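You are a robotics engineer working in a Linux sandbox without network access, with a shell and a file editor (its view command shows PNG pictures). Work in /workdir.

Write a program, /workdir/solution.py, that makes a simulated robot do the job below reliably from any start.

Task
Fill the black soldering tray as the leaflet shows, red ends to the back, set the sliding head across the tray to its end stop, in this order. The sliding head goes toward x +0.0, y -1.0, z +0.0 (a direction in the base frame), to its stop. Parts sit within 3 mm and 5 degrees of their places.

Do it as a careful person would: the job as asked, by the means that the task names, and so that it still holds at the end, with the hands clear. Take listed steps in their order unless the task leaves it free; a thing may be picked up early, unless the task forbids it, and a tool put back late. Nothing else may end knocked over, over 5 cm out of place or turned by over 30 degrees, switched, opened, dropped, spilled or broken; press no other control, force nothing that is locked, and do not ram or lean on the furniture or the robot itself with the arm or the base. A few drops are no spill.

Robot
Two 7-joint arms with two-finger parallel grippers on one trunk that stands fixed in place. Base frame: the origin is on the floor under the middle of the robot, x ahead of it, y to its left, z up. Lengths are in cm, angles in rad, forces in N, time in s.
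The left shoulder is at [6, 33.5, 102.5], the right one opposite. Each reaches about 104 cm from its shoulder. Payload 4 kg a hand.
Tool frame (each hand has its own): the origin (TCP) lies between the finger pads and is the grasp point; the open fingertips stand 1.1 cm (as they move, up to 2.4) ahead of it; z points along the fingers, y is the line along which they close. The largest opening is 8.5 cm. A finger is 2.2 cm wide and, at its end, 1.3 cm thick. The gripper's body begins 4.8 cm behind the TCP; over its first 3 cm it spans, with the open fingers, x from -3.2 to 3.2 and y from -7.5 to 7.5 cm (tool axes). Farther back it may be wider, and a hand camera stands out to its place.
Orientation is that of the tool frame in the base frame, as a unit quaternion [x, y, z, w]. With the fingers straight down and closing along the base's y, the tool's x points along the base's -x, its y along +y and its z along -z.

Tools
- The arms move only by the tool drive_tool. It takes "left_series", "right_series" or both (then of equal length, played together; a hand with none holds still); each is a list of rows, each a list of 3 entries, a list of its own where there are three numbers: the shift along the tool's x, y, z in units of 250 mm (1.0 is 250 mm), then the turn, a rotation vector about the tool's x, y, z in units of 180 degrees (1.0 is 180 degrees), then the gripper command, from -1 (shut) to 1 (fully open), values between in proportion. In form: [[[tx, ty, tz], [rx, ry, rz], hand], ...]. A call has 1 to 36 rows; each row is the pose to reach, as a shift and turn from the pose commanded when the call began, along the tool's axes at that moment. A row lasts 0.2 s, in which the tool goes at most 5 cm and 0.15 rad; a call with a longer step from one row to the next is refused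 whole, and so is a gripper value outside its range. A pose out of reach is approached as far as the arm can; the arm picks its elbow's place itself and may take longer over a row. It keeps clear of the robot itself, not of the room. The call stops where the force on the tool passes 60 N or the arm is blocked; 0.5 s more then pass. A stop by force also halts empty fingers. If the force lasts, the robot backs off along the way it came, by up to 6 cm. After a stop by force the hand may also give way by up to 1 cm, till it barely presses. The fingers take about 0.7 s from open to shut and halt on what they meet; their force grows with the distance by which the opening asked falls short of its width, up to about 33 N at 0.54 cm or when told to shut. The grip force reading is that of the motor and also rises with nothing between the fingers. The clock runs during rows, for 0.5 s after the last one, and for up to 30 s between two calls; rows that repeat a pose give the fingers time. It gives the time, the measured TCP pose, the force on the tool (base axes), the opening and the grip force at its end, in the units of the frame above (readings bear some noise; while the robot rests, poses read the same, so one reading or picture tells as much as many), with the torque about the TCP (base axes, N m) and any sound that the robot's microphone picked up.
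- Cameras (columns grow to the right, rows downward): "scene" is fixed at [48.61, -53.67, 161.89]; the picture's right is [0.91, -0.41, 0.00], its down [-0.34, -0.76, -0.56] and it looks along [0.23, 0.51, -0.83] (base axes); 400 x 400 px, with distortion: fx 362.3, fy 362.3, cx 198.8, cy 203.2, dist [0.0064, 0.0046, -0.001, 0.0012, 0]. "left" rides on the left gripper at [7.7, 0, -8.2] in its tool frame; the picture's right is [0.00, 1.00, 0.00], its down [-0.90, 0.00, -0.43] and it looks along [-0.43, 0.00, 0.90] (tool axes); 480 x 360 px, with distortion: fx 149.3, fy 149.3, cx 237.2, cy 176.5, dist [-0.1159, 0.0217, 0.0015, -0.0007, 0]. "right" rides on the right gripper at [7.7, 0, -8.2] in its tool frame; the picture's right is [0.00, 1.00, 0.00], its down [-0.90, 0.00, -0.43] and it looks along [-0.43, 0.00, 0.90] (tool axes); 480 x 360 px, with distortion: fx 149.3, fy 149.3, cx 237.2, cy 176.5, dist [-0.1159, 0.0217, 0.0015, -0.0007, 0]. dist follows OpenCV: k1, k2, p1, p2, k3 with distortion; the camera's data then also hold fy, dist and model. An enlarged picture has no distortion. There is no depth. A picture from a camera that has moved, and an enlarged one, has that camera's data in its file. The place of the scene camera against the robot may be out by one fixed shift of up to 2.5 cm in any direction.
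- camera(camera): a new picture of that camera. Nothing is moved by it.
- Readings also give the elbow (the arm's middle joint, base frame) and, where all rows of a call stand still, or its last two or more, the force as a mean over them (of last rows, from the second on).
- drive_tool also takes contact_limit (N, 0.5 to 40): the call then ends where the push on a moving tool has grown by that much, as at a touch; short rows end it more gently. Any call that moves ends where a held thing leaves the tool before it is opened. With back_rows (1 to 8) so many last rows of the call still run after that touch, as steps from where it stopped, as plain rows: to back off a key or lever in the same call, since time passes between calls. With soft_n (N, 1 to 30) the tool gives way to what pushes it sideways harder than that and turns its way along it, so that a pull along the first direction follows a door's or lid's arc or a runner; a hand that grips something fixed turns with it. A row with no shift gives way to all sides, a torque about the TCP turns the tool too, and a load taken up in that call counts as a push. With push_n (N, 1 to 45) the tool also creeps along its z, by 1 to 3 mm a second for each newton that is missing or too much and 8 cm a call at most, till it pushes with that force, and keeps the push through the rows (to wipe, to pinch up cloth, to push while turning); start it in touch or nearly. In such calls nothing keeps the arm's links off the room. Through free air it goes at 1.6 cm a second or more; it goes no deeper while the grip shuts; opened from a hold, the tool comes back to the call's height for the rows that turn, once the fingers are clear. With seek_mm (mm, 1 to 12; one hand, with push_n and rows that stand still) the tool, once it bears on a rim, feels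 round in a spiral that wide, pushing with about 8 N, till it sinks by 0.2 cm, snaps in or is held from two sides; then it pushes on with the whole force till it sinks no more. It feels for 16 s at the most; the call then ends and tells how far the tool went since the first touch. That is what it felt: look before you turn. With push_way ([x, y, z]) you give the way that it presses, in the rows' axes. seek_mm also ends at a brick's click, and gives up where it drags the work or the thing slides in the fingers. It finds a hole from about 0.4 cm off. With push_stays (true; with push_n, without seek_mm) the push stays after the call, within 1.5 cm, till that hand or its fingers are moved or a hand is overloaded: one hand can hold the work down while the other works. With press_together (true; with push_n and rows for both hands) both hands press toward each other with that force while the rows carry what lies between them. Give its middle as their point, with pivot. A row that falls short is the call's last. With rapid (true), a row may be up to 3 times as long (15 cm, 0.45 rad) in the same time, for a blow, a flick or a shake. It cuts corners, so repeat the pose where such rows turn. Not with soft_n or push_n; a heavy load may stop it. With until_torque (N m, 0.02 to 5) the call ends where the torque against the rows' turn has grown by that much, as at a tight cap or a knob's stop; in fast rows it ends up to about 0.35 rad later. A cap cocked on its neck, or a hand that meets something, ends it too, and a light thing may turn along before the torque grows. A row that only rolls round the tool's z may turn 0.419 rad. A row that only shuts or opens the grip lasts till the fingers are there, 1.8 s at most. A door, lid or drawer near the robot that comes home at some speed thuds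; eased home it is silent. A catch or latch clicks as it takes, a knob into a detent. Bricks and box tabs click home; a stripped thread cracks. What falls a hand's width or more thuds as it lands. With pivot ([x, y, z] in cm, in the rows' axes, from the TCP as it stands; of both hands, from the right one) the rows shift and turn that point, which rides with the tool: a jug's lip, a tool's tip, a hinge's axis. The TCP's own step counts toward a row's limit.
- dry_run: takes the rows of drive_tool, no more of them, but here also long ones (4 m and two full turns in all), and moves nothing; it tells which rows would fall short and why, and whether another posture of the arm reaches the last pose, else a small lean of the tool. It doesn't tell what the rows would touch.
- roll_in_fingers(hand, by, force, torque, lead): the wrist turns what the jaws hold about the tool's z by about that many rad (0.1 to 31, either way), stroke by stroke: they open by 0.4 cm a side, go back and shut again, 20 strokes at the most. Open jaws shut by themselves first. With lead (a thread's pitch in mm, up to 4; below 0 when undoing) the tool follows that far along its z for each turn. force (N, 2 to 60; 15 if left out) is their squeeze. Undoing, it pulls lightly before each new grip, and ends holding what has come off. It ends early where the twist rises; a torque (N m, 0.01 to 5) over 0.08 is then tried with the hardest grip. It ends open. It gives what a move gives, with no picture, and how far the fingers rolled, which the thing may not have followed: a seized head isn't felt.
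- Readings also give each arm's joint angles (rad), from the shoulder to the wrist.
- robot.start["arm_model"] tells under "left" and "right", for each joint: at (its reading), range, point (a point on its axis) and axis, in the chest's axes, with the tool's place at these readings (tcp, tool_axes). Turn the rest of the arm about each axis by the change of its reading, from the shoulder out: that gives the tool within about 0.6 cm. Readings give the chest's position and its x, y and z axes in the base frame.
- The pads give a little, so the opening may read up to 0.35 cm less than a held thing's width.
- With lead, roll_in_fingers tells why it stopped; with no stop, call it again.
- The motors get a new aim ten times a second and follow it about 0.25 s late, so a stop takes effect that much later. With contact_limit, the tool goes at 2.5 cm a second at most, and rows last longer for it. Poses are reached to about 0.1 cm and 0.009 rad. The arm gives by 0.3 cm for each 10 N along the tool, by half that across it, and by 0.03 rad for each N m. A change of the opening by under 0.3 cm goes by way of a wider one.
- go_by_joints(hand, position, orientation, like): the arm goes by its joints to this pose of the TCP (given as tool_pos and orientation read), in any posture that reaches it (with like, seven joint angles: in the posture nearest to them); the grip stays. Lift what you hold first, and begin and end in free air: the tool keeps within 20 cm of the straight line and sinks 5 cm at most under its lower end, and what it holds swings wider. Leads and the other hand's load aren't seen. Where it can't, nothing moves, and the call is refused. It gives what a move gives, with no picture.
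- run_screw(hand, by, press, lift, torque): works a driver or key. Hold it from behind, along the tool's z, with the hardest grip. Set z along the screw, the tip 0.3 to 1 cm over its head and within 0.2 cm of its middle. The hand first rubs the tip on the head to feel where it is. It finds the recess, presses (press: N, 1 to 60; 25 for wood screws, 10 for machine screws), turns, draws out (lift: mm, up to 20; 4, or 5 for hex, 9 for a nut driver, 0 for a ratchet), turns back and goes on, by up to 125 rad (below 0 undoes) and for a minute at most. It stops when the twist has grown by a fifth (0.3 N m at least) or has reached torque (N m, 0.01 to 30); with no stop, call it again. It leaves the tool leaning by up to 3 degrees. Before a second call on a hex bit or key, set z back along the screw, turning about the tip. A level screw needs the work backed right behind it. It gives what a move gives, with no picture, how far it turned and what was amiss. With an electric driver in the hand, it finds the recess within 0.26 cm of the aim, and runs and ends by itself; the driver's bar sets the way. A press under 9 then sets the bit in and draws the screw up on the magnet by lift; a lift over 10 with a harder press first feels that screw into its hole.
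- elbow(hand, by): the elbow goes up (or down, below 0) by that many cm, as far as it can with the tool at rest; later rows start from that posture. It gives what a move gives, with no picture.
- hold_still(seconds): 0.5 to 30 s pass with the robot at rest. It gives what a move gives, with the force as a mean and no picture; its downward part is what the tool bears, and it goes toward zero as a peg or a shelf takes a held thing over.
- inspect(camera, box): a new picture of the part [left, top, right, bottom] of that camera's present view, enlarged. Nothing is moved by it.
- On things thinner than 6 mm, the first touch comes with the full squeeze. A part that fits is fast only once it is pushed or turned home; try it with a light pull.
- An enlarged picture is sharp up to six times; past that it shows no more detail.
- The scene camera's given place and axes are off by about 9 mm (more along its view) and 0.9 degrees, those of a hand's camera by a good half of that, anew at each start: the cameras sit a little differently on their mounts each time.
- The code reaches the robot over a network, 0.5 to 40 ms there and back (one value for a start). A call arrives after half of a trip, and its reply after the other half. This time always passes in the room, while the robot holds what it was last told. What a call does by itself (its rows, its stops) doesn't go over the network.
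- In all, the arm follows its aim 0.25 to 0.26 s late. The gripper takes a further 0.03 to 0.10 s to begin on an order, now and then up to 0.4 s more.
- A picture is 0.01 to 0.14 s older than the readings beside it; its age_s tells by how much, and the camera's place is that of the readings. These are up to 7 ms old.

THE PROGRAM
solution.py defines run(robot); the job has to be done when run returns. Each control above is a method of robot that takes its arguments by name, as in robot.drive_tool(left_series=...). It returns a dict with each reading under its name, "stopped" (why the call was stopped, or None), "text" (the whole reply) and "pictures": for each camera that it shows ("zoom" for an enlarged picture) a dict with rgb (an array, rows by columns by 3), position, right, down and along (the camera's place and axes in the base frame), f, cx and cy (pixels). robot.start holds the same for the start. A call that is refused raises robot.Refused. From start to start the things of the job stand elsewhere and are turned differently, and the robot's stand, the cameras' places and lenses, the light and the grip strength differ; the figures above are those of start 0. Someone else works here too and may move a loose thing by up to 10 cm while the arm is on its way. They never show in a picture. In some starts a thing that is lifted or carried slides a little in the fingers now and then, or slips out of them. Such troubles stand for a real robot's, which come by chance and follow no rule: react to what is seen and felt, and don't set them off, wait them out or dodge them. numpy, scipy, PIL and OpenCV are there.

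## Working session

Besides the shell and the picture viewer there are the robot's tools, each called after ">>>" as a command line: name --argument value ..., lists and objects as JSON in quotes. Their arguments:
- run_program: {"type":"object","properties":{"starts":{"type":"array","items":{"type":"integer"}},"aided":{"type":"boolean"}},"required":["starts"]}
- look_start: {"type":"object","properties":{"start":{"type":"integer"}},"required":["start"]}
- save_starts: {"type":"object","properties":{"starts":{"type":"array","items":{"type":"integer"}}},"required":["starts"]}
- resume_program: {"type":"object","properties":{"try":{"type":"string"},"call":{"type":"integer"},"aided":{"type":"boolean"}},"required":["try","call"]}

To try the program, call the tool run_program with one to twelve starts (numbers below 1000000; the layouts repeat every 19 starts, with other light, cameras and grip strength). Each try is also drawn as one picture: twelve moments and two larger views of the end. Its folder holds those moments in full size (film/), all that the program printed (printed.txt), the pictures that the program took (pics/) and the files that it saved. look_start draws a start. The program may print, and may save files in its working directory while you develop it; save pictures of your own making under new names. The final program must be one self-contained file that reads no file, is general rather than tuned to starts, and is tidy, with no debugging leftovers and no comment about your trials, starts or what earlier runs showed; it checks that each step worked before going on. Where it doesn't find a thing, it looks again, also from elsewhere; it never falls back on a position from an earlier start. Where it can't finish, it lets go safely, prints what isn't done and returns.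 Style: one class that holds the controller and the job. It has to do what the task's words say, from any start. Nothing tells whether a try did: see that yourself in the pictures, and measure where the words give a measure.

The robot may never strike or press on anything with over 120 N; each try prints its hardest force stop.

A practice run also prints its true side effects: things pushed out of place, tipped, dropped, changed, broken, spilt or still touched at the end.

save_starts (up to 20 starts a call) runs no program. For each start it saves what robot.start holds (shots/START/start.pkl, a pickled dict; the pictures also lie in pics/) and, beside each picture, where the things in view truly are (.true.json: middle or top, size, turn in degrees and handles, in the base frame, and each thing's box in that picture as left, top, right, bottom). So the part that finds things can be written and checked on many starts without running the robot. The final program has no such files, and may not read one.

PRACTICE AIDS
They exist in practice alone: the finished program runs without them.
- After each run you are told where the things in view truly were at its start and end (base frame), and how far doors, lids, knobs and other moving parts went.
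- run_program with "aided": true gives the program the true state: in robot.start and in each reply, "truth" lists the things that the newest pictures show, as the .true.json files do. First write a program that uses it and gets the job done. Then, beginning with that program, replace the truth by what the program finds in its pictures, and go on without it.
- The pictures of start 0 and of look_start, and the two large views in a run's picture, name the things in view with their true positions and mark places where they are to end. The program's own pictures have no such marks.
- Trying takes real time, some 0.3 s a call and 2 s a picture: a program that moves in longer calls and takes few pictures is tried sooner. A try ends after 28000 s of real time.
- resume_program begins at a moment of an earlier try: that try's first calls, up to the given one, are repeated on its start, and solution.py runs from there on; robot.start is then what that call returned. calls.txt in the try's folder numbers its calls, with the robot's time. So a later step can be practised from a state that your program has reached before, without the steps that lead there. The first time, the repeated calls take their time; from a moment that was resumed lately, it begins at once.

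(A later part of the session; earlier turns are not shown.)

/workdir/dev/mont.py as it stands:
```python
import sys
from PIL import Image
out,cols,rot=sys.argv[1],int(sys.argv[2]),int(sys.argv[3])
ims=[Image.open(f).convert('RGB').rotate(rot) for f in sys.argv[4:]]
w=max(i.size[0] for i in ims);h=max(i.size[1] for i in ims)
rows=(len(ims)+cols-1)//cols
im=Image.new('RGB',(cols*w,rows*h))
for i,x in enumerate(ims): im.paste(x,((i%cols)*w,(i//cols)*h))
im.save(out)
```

View /tmp/a.png

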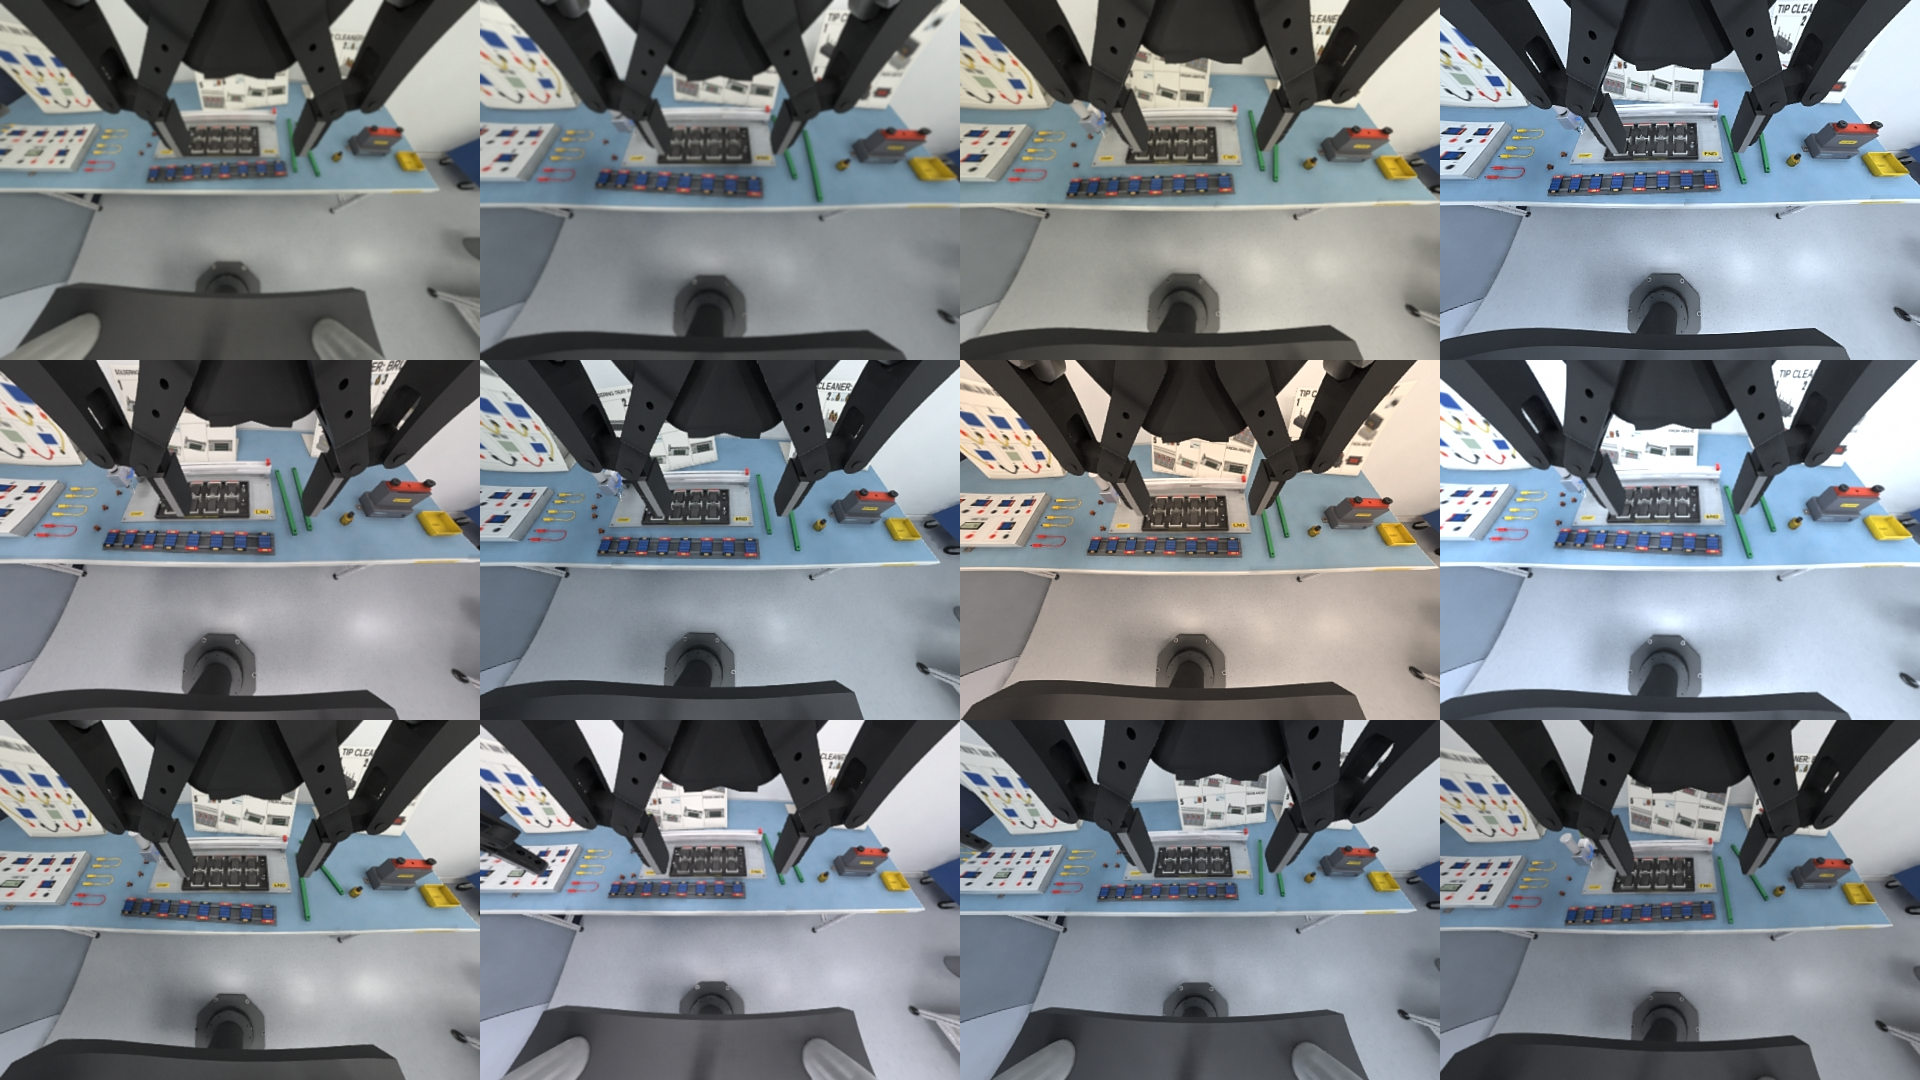

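```bash
cd /workdir; cat > dev/base.py <<'EOF'
import numpy as np, cv2, pickle
from scipy.spatial.transform import Rotation as Rot

def lean(psi=0.0, th=0.0):
    """fingers lean th degrees toward azimuth psi; camera on the leading (upper) side"""
    return Rot.from_euler('z', psi, degrees=True) * Rot.from_euler('y', -th, degrees=True) * Rot.from_quat([1,0,0,0])

def project(pic,P):
    P=np.atleast_2d(np.array(P,float))-pic['position']
    z=P@pic['along']; x=P@pic['right']/z; y=P@pic['down']/z
    if 'dist' in pic:
        k1,k2,p1,p2,k3=pic['dist']; r2=x*x+y*y; g=1+k1*r2+k2*r2**2+k3*r2**3
        x,y=x*g+2*p1*x*y+p2*(r2+2*x*x), y*g+p1*(r2+2*y*y)+2*p2*x*y
    return np.stack([pic['cx']+pic['f']*x,pic['cy']+pic.get('fy',pic['f'])*y],1)

def fk(m,q,chest):
    R=np.eye(3); t=np.zeros(3)
    for a,p,q0,qi in zip(m['axis'],m['point'],m['at'],q):
        a=np.array(a);p=np.array(p)
        Ri=Rot.from_rotvec(a/np.linalg.norm(a)*(qi-q0)).as_matrix()
        t=t+R@(p-Ri@p); R=R@Ri
    return R@np.array(m['tcp'])+t+chest, Rot.from_matrix(R@np.array(m['tool_axes']).T)

class Base:
    def __init__(s, robot):
        s.robot = robot; s.r = robot.start
        s.grip = {'left':1.0,'right':1.0}
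        s.cmd={h:s.pose(h) for h in s.grip}
        s.log=[]
    def pose(s,h):
        return np.array(s.r[h+'_tool_pos'],float), Rot.from_quat(s.r[h+'_orientation'])
    def report(s,h,tag='move'):
        p,R=s.cmd[h]; p1,R1=s.pose(h)
        p2,R2=fk(s.robot.start['arm_model'][h],s.r[h+'_joint angles'],np.array(s.r['chest position']))
        print(tag,h,np.round(p,2),'d',np.round(p1-p,2),np.round((R1*R.inv()).as_rotvec(),4),'fk',np.round(p2-p,2),np.round((R2*R.inv()).as_rotvec(),4),s.r['stopped'],s.r[h+'_ft_force'],s.r[h+'_gripper_width'],s.r[h+'_joint angles'],'t',s.r['time'])
    def joints(s,h,p,R,like):
        s.r=s.robot.go_by_joints(hand=h,position=list(map(float,p)),orientation=R.as_quat().tolist(),like=like)
        s.cmd[h]=(np.array(p,float),R); s.report(h,'joints')
    def move(s,h,p,R=None,grip=None,step=4.0,turn=0.13,hold=1,via=None,**kw):
        p0,R0=s.cmd[h]
        R=R0 if R is None else R
        if grip is not None: s.grip[h]=grip
        d=R0.inv().apply(np.array(p,float)-p0); w=(R0.inv()*R).as_rotvec()
        n=max(1,int(np.ceil(max(np.linalg.norm(d)/step,np.linalg.norm(w)/turn))))
        rows=[[list(d*k/n/25),list(w*k/n/np.pi),s.grip[h]] for k in range(1,n+1)]
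        rows+= [rows[-1]]*hold
        s.r=s.robot.drive_tool(**{h+'_series':rows},**kw)
        s.cmd[h]=(np.array(p,float),R)
        s.report(h)
        if s.r['stopped'] or np.linalg.norm(s.pose(h)[0]-p)>1: 
            print(s.r['text']); s.cmd[h]=s.pose(h)
        return s.r
    def save(s,name,r,key,h=None):
        pic=r['pictures'][key]
        cv2.imwrite(name+'.png',pic['rgb'][:,:,::-1])
        d=dict(pic=pic,truth=r.get('truth'),read={k:v for k,v in s.r.items() if k not in('pictures','truth')},cmd={k:(v[0],v[1].as_quat()) for k,v in s.cmd.items()},hand=h)
        pickle.dump(d,open(name+'.pkl','wb'))
    def shot(s,h,name):
        r=s.robot.camera(camera=h); s.save(name,r,h,h); s.last=r['pictures'][h]; return s.last
    def zoom(s,h,name,P,half=40):
        W,H=(400,400) if h=='scene' else (480,360)
        u,v=project(s.last,P)[0]; hv=half*H/W
        u=np.clip(u,half,W-half); v=np.clip(v,hv,H-hv)
        z=s.robot.inspect(camera=h,box=[int(u-half),int(v-hv),int(u+half),int(v+hv)])
        s.save(name,z,'zoom',h)
EOF
cat > solution.py <<'EOF'
import sys
exec(open('/workdir/dev/base.py').read())
def run(robot):
    b=Base(robot)
    b.report('left'); b.report('right')
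    b.move('left',[40,45,108],lean(180,0))
    b.move('right',[55,-15,100],lean(90,15))
    b.move('right',[66,-5,92],lean(0,22))
    k=0
    for p,R in [([66,-5,90],lean(0,22)),([66,0,84],lean(0,25)),([70,-6,84],lean(0,25)),([71,-4,85],lean(45,30)),([70,-5,86],lean(90,25)),([64,-8,86],lean(135,5)),([66,-8,86],lean(60,45)),([64,-6,84],lean(0,50))]:
        b.move('right',p,R)
        b.shot('right',f'v{k}')
        b.zoom('right',f'v{k}_all',[71,0,76],half=130)
        for j,P in enumerate([[71,-8.5,76],[71,-2.8,76],[68,-12,76],[75,-10,76]]):
            b.zoom('right',f'v{k}_{j}',P,half=45)
        k+=1
    b.move('right',[55,-15,100],lean(0,0))
    b.move('left',[55,25,105],lean(90,0))
    b.move('left',[55,25,105],lean(0,0))
    b.shot('scene','sc')
    b.zoom('scene','sc_l',[55,25,115],half=70)
    b.move('left',[75,35,102],lean(0,25))
    b.shot('left','top'); b.zoom('left','top_z',[78,25,78],half=100)
    b.move('left',[78,38,92],lean(-60,45))
    b.shot('left','side'); b.zoom('left','side_z',[78,21,84],half=120)
EOF
```

```text
(no output)
```

>>> run_program --starts '[1]' --aided true

```text
start 1: the program ran to its end; ended at 37 s after 70 calls; force stops 0; side effects: none; picture: runs/005_start1/film.png
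truly, at the start (base frame, cm): red-ended solar panel middle [57.5, 29.0, 75.5], turned 179.0 degrees; red-ended solar panel middle [57.5, 22.3, 75.5], turned -179.0 degrees; red-ended solar panel middle [57.4, 15.6, 75.5], turned 0.0 degrees; red-ended solar panel middle [57.3, 8.9, 75.5], turned 178.0 degrees; red-ended solar panel middle [57.3, 2.2, 75.5], turned -2.0 degrees; red-ended solar panel middle [57.2, -4.5, 75.5], turned 179.0 degrees; red-ended solar panel middle [57.1, -11.2, 75.5], turned 177.0 degrees; red-ended solar panel middle [57.0, -17.9, 75.5], turned -1.0 degrees; copper link middle [64.9, 31.8, 74.7], turned -13.0 degrees; copper link middle [68.4, 31.8, 74.7], turned -23.0 degrees; copper link middle [72.9, 33.5, 74.7], turned -14.0 degrees; copper link middle [88.3, 27.8, 74.7], turned -17.0 degrees; hold-down bar middle [72.2, -31.2, 74.6], turned -2.0 degrees; hold-down bar middle [70.7, -37.6, 74.6], turned -11.0 degrees; sliding head middle [76.1, 21.0, 85.6], slid to 0.0 (shut 0.0, open 41.0); long panel board middle [57.3, 5.6, 74.7], turned -91.0 degrees
truly, at the end (base frame, cm): red-ended solar panel middle [57.5, 29.0, 75.5], turned 179.0 degrees; red-ended solar panel middle [57.5, 22.3, 75.5], turned -179.0 degrees; red-ended solar panel middle [57.4, 15.6, 75.5], turned 0.0 degrees; red-ended solar panel middle [57.3, 8.9, 75.5], turned 178.0 degrees; red-ended solar panel middle [57.3, 2.2, 75.5], turned -2.0 degrees; red-ended solar panel middle [57.2, -4.5, 75.5], turned 179.0 degrees; red-ended solar panel middle [57.1, -11.2, 75.5], turned 177.0 degrees; red-ended solar panel middle [57.0, -17.9, 75.5], turned -1.0 degrees; copper link middle [64.9, 31.8, 74.7], turned -13.0 degrees; copper link middle [68.4,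 31.8, 74.7], turned -23.0 degrees; copper link middle [72.9, 33.5, 74.7], turned -14.0 degrees; copper link middle [88.3, 27.8, 74.7], turned -17.0 degrees; hold-down bar middle [72.2, -31.2, 74.6], turned -2.0 degrees; hold-down bar middle [70.7, -37.6, 74.6], turned -11.0 degrees; sliding head middle [76.1, 21.0, 85.6], slid to 0.0 (shut 0.0, open 41.0); yellow test lead middle [77.5, 47.8, 74.3]
truly, parts that move: sliding head slides from 0 (shut) to 410 (open) mm: 0 at the start, 0 to 0 on the way, 0 at the end
  25. 105.] d [-6.12  7.89  1.23] [-0.0025  0.0025  2.1991] fk [-6.19  8.02  1.23] [-2.4000e-03  1.0000e-04  2.1984e+00] None [0.0, 0.3, 0.7] 8.52 [2.426, -1.098, 1.073, 1.491, 1.079, 2.047, 3.065] t 30.3
time: 30.3
left_tool_pos: [48.88, 32.89, 106.23]
left_orientation: [0.454, 0.891, -0.001, 0.001]
left_ft_force: [0.0, 0.3, 0.7]
left_ft_torque: [0.02, 0.03, 0.0]
left_gripper_width: 8.52
left_grasp_force: 0.0
left_joint angles: [2.426, -1.098, 1.073, 1.491, 1.079, 2.047, 3.065]
left_elbow: [34.64, 57.16, 122.2]
left hand out of reach, approached as far as the arm can: row 1 (row 1: joint 6, 7 at its end (1 is at the shoulder); short by 0.5 cm and 0.122 rad)
right_tool_pos: [55.0, -14.79, 99.88]
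right_orientation: [1.0, 0.0, 0.001, -0.002]
right_ft_force: [0.2, -0.4, 0.3]
right_ft_torque: [-0.03, 0.0, 0.01]
right_gripper_width: 8.52
right_grasp_force: 0.0
right_joint angles: [-0.183, 0.812, -1.173, 1.246, -2.409, -1.524, 2.258]
right_elbow: [35.28, -39.54, 132.03]
left joints allow a turn about the tool's z of: [0.0, -6.283]
chest position: [-0.07, 0.04, 102.55]
chest axes: [[1.0, 0.0, 0.0], [0.0, 1.0, 0.0], [0.0, 0.0, 1.0]]
move left [ 75.  35. 102.] d [-26.1   -2.08   4.  ] [-0.4883  0.2405  2.1456] fk [-26.22  -2.13   4.12] [-0.4884  0.2432  2.1437] None [0.3, 0.7, -0.4] 8.52 [2.424, -1.1, 1.068, 1.503, 1.082, 2.04, 3.067] t 31.1
time: 31.1
left_tool_pos: [48.9, 32.92, 106.0]
left_orientation: [0.458, 0.889, 0.002, 0.005]
left_ft_force: [0.3, 0.7, -0.4]
left_ft_torque: [0.02, -0.03, -0.02]
left_gripper_width: 8.52
left_grasp_force: 0.0
left_joint angles: [2.424, -1.1, 1.068, 1.503, 1.082, 2.04, 3.067]
left_elbow: [34.64, 57.16, 122.2]
left hand out of reach, approached as far as the arm can: row 1 (row 1: joint 6, 7 at its end (1 is at the shoulder); short by 1.4 cm and 0.122 rad)
right_tool_pos: [55.0, -14.8, 99.88]
right_orientation: [1.0, 0.0, 0.001, -0.002]
right_ft_force: [-0.3, -0.4, -0.1]
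right_ft_torque: [-0.01, -0.01, -0.01]
right_gripper_width: 8.52
right_grasp_force: 0.1
right_joint angles: [-0.183, 0.812, -1.173, 1.246, -2.409, -1.524, 2.258]
right_elbow: [35.28, -39.54, 132.03]
left joints allow a turn about the tool's z of: [0.0, -6.283]
chest position: [-0.07, 0.04, 102.55]
chest axes: [[1.0, 0.0, 0.0], [0.0, 1.0, 0.0], [0.0, 0.0, 1.0]]
move left [78. 38. 92.] d [-0.26 -0.23  0.08] [ 0.0063  0.0044 -0.0013] fk [-0.21 -0.24  0.06] [ 0.0051  0.0044 -0.002 ] None [0.5, 0.1, -0.4] 8.52 [2.36, -1.372, 1.644, 0.922, 0.723, 1.175, 1.023] t 36.7
```

```bash
cd /workdir/runs/005_start1; grep -E "^(move|joints)|reach" printed.txt; python3 /workdir/dev/mont.py /tmp/a.png 4 0 v?.png sc.png sc_l.png side.png side_z.png
```

```text
move left [ 46.    29.19 110.26] d [0. 0. 0.] [0. 0. 0.] fk [-0.29 -0.06  0.12] [-0.0005 -0.0023 -0.0033] None [-0.9, 0.3, 0.3] 8.52 [2.353, -0.787, 1.3, 1.468, 0.785, 1.834, 2.243] t 0.0
move right [ 44.28 -12.36 109.57] d [0. 0. 0.] [0. 0. 0.] fk [-0.06  0.18  0.08] [-0.0005 -0.0002  0.0004] None [-0.1, -1.0, 0.0] 8.52 [0.112, 0.347, -0.569, 1.332, 0.185, 1.515, 2.478] t 0.0
move left [ 40.  45. 108.] d [ 0.08 -0.11 -0.06] [0.    0.002 0.   ] fk [-0.06 -0.01  0.02] [-0.001  -0.0001 -0.0011] None [-0.7, 0.0, 0.6] 8.52 [1.869, -0.883, 1.131, 1.646, 0.815, 1.854, 2.496] t 1.8
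move right [ 55. -15. 100.] d [-0.04  0.06  0.05] [-0.0038  0.003  -0.001 ] fk [-0.03  0.14  0.22] [-0.0029  0.0022 -0.0026] None [-0.3, 0.5, -0.8] 8.52 [0.051, 0.515, -0.248, 1.368, -0.138, 1.208, 1.349] t 5.2
move right [66. -5. 92.] d [0.2  0.05 0.08] [ 0.0008 -0.0002 -0.0039] fk [0.14 0.04 0.07] [-0.0002 -0.001  -0.0025] None [0.0, -0.5, 0.5] 8.52 [0.724, 0.733, 0.379, 1.306, -0.105, 0.794, -0.422] t 8.5
move right [66. -5. 90.] d [ 0.19  0.11 -0.07] [ 0.0004 -0.0002 -0.002 ] fk [0.11 0.16 0.09] [ 0.0013 -0.0025 -0.0004] None [-0.5, -1.0, 0.4] 8.52 [0.735, 0.757, 0.394, 1.335, -0.133, 0.744, -0.407] t 9.5
move right [66.  0. 84.] d [-0.14 -0.09  0.12] [-0.0028 -0.0012  0.0035] fk [-0.19 -0.09  0.17] [-0.0011 -0.0014  0.0017] None [-0.7, -0.3, -0.4] 8.52 [0.834, 0.871, 0.422, 1.353, -0.129, 0.597, -0.517] t 10.7
move right [70. -6. 84.] d [0.05 0.13 0.02] [-0.0028  0.0007  0.0035] fk [0.01 0.15 0.16] [-0.0019 -0.0024  0.0043] None [-0.6, -0.5, -0.1] 8.52 [0.677, 0.874, 0.363, 1.328, -0.134, 0.581, -0.391] t 12.0
move right [71. -4. 85.] d [0.06 0.07 0.02] [-0.0018 -0.0001 -0.0021] fk [-0.08  0.1   0.04] [-0.0034  0.0006 -0.0025] None [-0.1, 0.5, -0.2] 8.52 [0.176, 0.873, -0.278, 1.342, -0.037, 0.475, 0.506] t 14.3
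move right [70. -5. 86.] d [ 0.07  0.01 -0.05] [-0.003  -0.0009  0.0041] fk [0.04 0.   0.08] [-0.0028 -0.0028  0.0009] None [0.8, -0.3, -0.5] 8.52 [0.031, 1.096, -0.581, 0.857, 0.106, 1.131, 1.246] t 16.6
move right [64. -8. 86.] d [0.18 0.13 0.14] [ 0.0029  0.0003 -0.0013] fk [0.09 0.28 0.16] [ 0.0001 -0.0014 -0.    ] None [-0.5, -0.4, -0.6] 8.52 [0.166, 1.026, -0.559, 0.908, 0.4, 1.33, 1.765] t 18.8
move right [66. -8. 86.] d [ 0.04  0.17 -0.03] [-0.0007 -0.0008 -0.005 ] fk [-0.08  0.11  0.03] [-0.0019 -0.0001 -0.0038] None [-0.3, 0.1, -1.0] 8.52 [-0.325, 0.946, -0.768, 1.663, -0.19, 0.215, 1.183] t 22.1
move right [64. -6. 84.] d [0.01 0.06 0.08] [ 0.0035 -0.001  -0.0028] fk [-0.01  0.04  0.07] [ 0.0032 -0.0017 -0.0032] None [-0.4, -0.2, 0.6] 8.52 [0.321, 0.874, -0.52, 1.885, -1.089, -0.887, 0.768] t 24.8
move right [ 55. -15. 100.] d [ 0.    0.21 -0.11] [0.004 0.    0.002] fk [-0.02  0.16 -0.06] [0.0039 0.0011 0.0034] None [-0.2, -0.7, 0.2] 8.52 [-0.187, 0.812, -1.176, 1.248, -2.41, -1.522, 2.264] t 27.5
move left [ 55.  25. 105.] d [-6.15  7.87  1.25] [-0.     -0.0029  0.6265] fk [-6.21  8.    1.24] [-0.0017 -0.002   0.6264] None [0.3, -0.3, 0.1] 8.52 [2.426, -1.098, 1.072, 1.492, 1.079, 2.047, 3.065] t 29.6
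left hand out of reach, approached as far as the arm can: row 8 (row 8: joint 6, 7 at its end (1 is at the shoulder); short by 0.4 cm and 0.017 rad)
move left [ 55.  25. 105.] d [-6.12  7.89  1.23] [-0.0025  0.0025  2.1991] fk [-6.19  8.02  1.23] [-2.4000e-03  1.0000e-04  2.1984e+00] None [0.0, 0.3, 0.7] 8.52 [2.426, -1.098, 1.073, 1.491, 1.079, 2.047, 3.065] t 30.3
left hand out of reach, approached as far as the arm can: row 1 (row 1: joint 6, 7 at its end (1 is at the shoulder); short by 0.5 cm and 0.122 rad)
move left [ 75.  35. 102.] d [-26.1   -2.08   4.  ] [-0.4883  0.2405  2.1456] fk [-26.22  -2.13   4.12] [-0.4884  0.2432  2.1437] None [0.3, 0.7, -0.4] 8.52 [2.424, -1.1, 1.068, 1.503, 1.082, 2.04, 3.067] t 31.1
left hand out of reach, approached as far as the arm can: row 1 (row 1: joint 6, 7 at its end (1 is at the shoulder); short by 1.4 cm and 0.122 rad)
move left [78. 38. 92.] d [-0.26 -0.23  0.08] [ 0.0063  0.0044 -0.0013] fk [-0.21 -0.24  0.06] [ 0.0051  0.0044 -0.002 ] None [0.5, 0.1, -0.4] 8.52 [2.36, -1.372, 1.644, 0.922, 0.723, 1.175, 1.023] t 36.7
```

View /tmp/a.png

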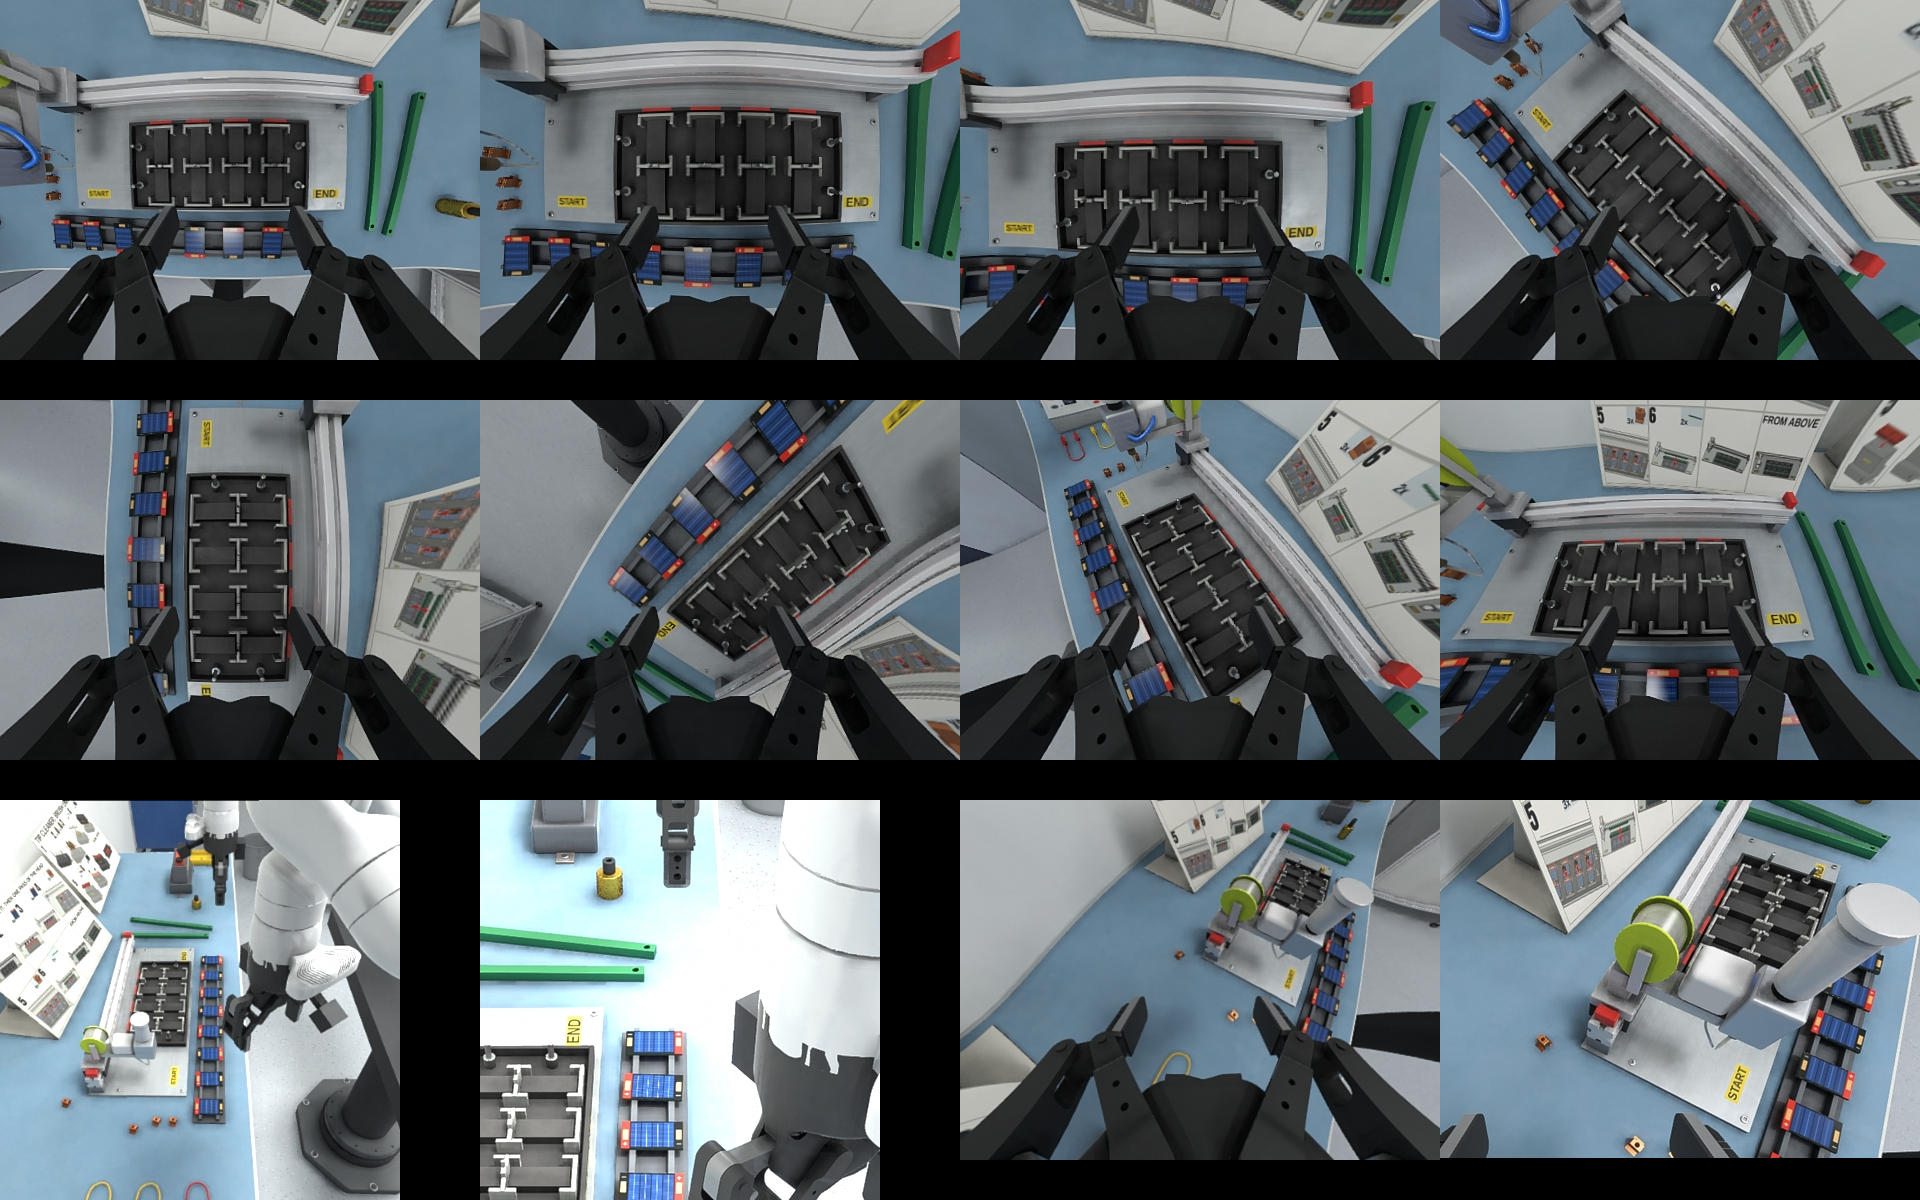

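```bash
cd /workdir; cat > dev/util.py <<'EOF'
import sys; sys.path.insert(0,'/workdir/dev')
from base import *
def load(f): return pickle.load(open(f,'rb'))
def ortho(pic,x0,x1,y0,y1,z,res=0.02):
    xs=np.arange(x1,x0,-res); ys=np.arange(y1,y0,-res)
    X,Y=np.meshgrid(xs,ys,indexing='ij')
    uv=project(pic,np.stack([X.ravel(),Y.ravel(),np.full(X.size,z)],1)).astype(np.float32).reshape(*X.shape,2)
    return cv2.remap(pic['rgb'],uv[...,0],uv[...,1],cv2.INTER_CUBIC)
def grid(im,x1,y1,res,step=1):
    im=im.copy()
    for x in np.arange(np.floor(x1),x1-im.shape[0]*res,-step):
        r=int(round((x1-x)/res)); cv2.line(im,(0,r),(12,r),(255,255,0),1); cv2.putText(im,f'{x:g}',(14,r+4),0,0.4,(255,255,0))
    for y in np.arange(np.floor(y1),y1-im.shape[1]*res,-step):
        c=int(round((y1-y)/res)); cv2.line(im,(c,0),(c,12),(255,255,0),1); cv2.putText(im,f'{y:g}',(c-6,24),0,0.4,(255,255,0))
    return im
def show(f,im): cv2.imwrite(f,np.ascontiguousarray(im[:,:,::-1]) if im.ndim==3 else im)
def ray(pic,uv):
    uv=np.atleast_2d(np.array(uv,float))
    n=np.stack([(uv[:,0]-pic['cx'])/pic['f'],(uv[:,1]-pic['cy'])/pic.get('fy',pic['f'])],1)
    if 'dist' in pic:
        n=cv2.undistortPointsIter(n[:,None],np.eye(3),np.array(pic['dist']),None,None,(3,50,1e-9))[:,0]
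    d=n[:,:1]*pic['right']+n[:,1:]*pic['down']+pic['along']
    return d/np.linalg.norm(d,axis=1,keepdims=True)
def onplane(pic,uv,z):
    d=ray(pic,uv); return pic['position']+d*((z-pic['position'][2])/d[:,2:])
EOF
cd runs/005_start1; python3 -c "
exec(open('/workdir/dev/util.py').read())
for k in list(range(8)):
    d=load(f'v{k}.pkl'); pic=d['pic']; p,q=d['cmd']['right']; R=Rot.from_quat(q)
    Rm=Rot.from_quat(d['read']['right_orientation']); pm=np.array(d['read']['right_tool_pos'])
    print(k,'cam in cmd',np.round(R.inv().apply(pic['position']-p),2),np.round(R.inv().apply(pic['along']),4),np.round(R.inv().apply(pic['right']),4),' in read',np.round(Rm.inv().apply(pic['position']-pm),2),np.round(Rm.inv().apply(pic['along']),4),np.round(Rm.inv().apply(pic['right']),4))
    for j in ['all',0,1]:
        z=load(f'v{k}_{j}.pkl')['pic']; print('    ',z['position'],z['along'],z['right'],z['f'],z['cx'],z['cy'],z['rgb'].shape)
pic=load('v1_all.pkl')['pic']
show('/tmp/a.png',grid(ortho(pic,61,86,-17,17,76.5),86,17,0.02))
"; python3 /workdir/dev/mont.py /tmp/b.png 4 0 v1_[0-3].png v6_[0-3].png v7_[0-3].png
```

```text
0 cam in cmd [ 7.84 -0.13 -8.22] [-4.287e-01  3.000e-04  9.034e-01] [-8.e-04  1.e+00 -7.e-04]  in read [ 7.69 -0.03 -8.36] [-4.289e-01  8.000e-04  9.033e-01] [ 1.2e-03  1.0e+00 -4.0e-04]
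     [ 70.19  -4.87 100.55] [-5.910e-02 -3.000e-04 -9.982e-01] [-1.e-03 -1.e+00  4.e-04] 233.6 299.3 207.1 (358, 480, 3)
     [ 70.19  -4.87 100.55] [-5.910e-02 -3.000e-04 -9.982e-01] [-1.e-03 -1.e+00  4.e-04] 770.6 121.6 255.0 (358, 480, 3)
     [ 70.19  -4.87 100.55] [-5.910e-02 -3.000e-04 -9.982e-01] [-1.e-03 -1.e+00  4.e-04] 776.2 311.5 255.0 (358, 480, 3)
1 cam in cmd [ 7.54  0.05 -8.34] [-0.4286  0.001   0.9035] [3.5e-03 1.0e+00 5.0e-04]  in read [ 7.63  0.   -8.17] [-0.4297 -0.0018  0.903 ] [-8.0e-04  1.0e+00  1.6e-03]
     [ 6.931e+01 -5.000e-02  9.474e+01] [-0.0065 -0.0011 -1.    ] [ 0.0035 -1.      0.0011] 236.8 241.6 209.7 (358, 480, 3)
     [ 6.932e+01 -6.000e-02  9.474e+01] [-0.0064 -0.0011 -1.    ] [ 0.0036 -1.      0.0011] 721.9 -96.0 256.6 (358, 480, 3)
     [ 6.932e+01 -6.000e-02  9.474e+01] [-0.0064 -0.0011 -1.    ] [ 0.0036 -1.      0.0011] 770.9 126.9 260.5 (358, 480, 3)
2 cam in cmd [ 7.56 -0.09 -8.2 ] [-0.4286  0.0018  0.9035] [4.9e-03 1.0e+00 3.0e-04]  in read [ 7.5   0.08 -8.21] [-0.4279 -0.001   0.9038] [6.0e-04 1.0e+00 1.4e-03]
     [73.38 -5.9  94.62] [-0.0066 -0.0017 -1.    ] [ 0.0047 -1.      0.0017] 233.0 330.9 149.2 (358, 480, 3)
     [73.38 -5.9  94.62] [-0.0066 -0.0016 -1.    ] [ 0.0048 -1.      0.0016] 761.2 133.7 86.4 (358, 480, 3)
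     [73.37 -5.89 94.62] [-0.0066 -0.0015 -1.    ] [ 0.0049 -1.      0.0014] 760.0 374.2 86.3 (358, 480, 3)
3 cam in cmd [ 7.79 -0.19 -8.19] [-0.4315  0.003   0.9021] [-3.0e-04  1.0e+00 -3.5e-03]  in read [ 7.69 -0.17 -8.23] [-0.4305  0.0015  0.9026] [ 8.0e-04  1.0e+00 -1.3e-03]
     [72.74 -1.99 95.99] [ 0.0567  0.0527 -0.997 ] [ 0.7057 -0.7085  0.0027] 235.7 279.9 161.3 (358, 480, 3)
     [72.74 -1.98 95.99] [ 0.0567  0.0528 -0.997 ] [ 0.7056 -0.7086  0.0026] 733.6 108.1 -106.2 (358, 480, 3)
     [72.74 -1.98 95.99] [ 0.0566  0.0529 -0.997 ] [ 0.7056 -0.7086  0.0025] 764.8 273.2 49.6 (358, 480, 3)
4 cam in cmd [ 7.8  -0.15 -8.17] [-4.341e-01  7.000e-04  9.008e-01] [1.9e-03 1.0e+00 2.0e-04]  in read [ 7.79 -0.2  -8.24] [-4.314e-01 -3.000e-04  9.021e-01] [-2.3e-03  1.0e+00 -7.0e-04]
     [69.85 -1.38 96.7 ] [ 5.000e-04 -1.270e-02 -9.999e-01] [1.0e+00 1.6e-03 5.0e-04] 236.5 223.1 203.9 (358, 480, 3)
     [69.85 -1.38 96.7 ] [ 4.000e-04 -1.270e-02 -9.999e-01] [1.0e+00 1.5e-03 4.0e-04] 754.2 197.3 -73.5 (358, 480, 3)
     [69.85 -1.38 96.7 ] [ 4.000e-04 -1.270e-02 -9.999e-01] [1.0e+00 1.4e-03 4.0e-04] 779.9 197.3 136.2 (358, 480, 3)
5 cam in cmd [ 7.72  0.29 -8.16] [-4.318e-01 -8.000e-04  9.020e-01] [-3.1e-03  1.0e+00 -6.0e-04]  in read [ 7.76  0.08 -8.  ] [-0.4339 -0.0021  0.901 ] [-0.0019  1.      0.0014]
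     [59.27 -2.85 94.8 ] [ 0.248  -0.2493 -0.9362] [7.094e-01 7.048e-01 3.000e-04] 233.0 96.5 191.5 (358, 480, 3)
     [59.27 -2.85 94.8 ] [ 0.248  -0.2493 -0.9362] [7.094e-01 7.048e-01 3.000e-04] 747.2 86.6 8.1 (358, 480, 3)
     [59.28 -2.85 94.8 ] [ 0.2479 -0.2493 -0.9362] [7.095e-01 7.047e-01 3.000e-04] 735.8 -67.9 140.0 (358, 480, 3)
6 cam in cmd [ 7.76 -0.08 -8.07] [-0.4304  0.001   0.9026] [-0.0034  1.     -0.0027]  in read [ 7.66 -0.02 -8.21] [-0.4303 -0.0017  0.9027] [-6.0e-04  1.0e+00  1.7e-03]
     [65.81 -8.15 97.19] [ 0.1678  0.2886 -0.9427] [ 8.640e-01 -5.035e-01 -3.000e-04] 237.0 235.3 205.7 (358, 480, 3)
     [65.81 -8.15 97.19] [ 0.1678  0.2886 -0.9427] [ 8.641e-01 -5.033e-01 -3.000e-04] 743.8 65.7 -2.3 (358, 480, 3)
     [65.81 -8.14 97.19] [ 0.1678  0.2885 -0.9427] [ 8.642e-01 -5.031e-01 -1.000e-04] 779.5 175.7 174.2 (358, 480, 3)
7 cam in cmd [ 7.82 -0.17 -8.13] [-0.4275 -0.0028  0.904 ] [-0.0034  1.      0.0015]  in read [ 7.76 -0.15 -8.08] [-4.284e-01 -8.000e-04  9.036e-01] [0.0011 1.     0.0014]
     [62.8  -5.82 95.22] [ 0.4177  0.0028 -0.9086] [-0.001  -1.     -0.0035] 233.0 320.9 173.2 (358, 480, 3)
     [62.8  -5.82 95.22] [ 0.4177  0.0028 -0.9086] [-0.001  -1.     -0.0035] 764.8 139.4 160.8 (358, 480, 3)
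     [62.8  -5.82 95.22] [ 0.4177  0.0028 -0.9086] [-9.0e-04 -1.0e+00 -3.5e-03] 764.8 352.8 160.8 (358, 480, 3)
```

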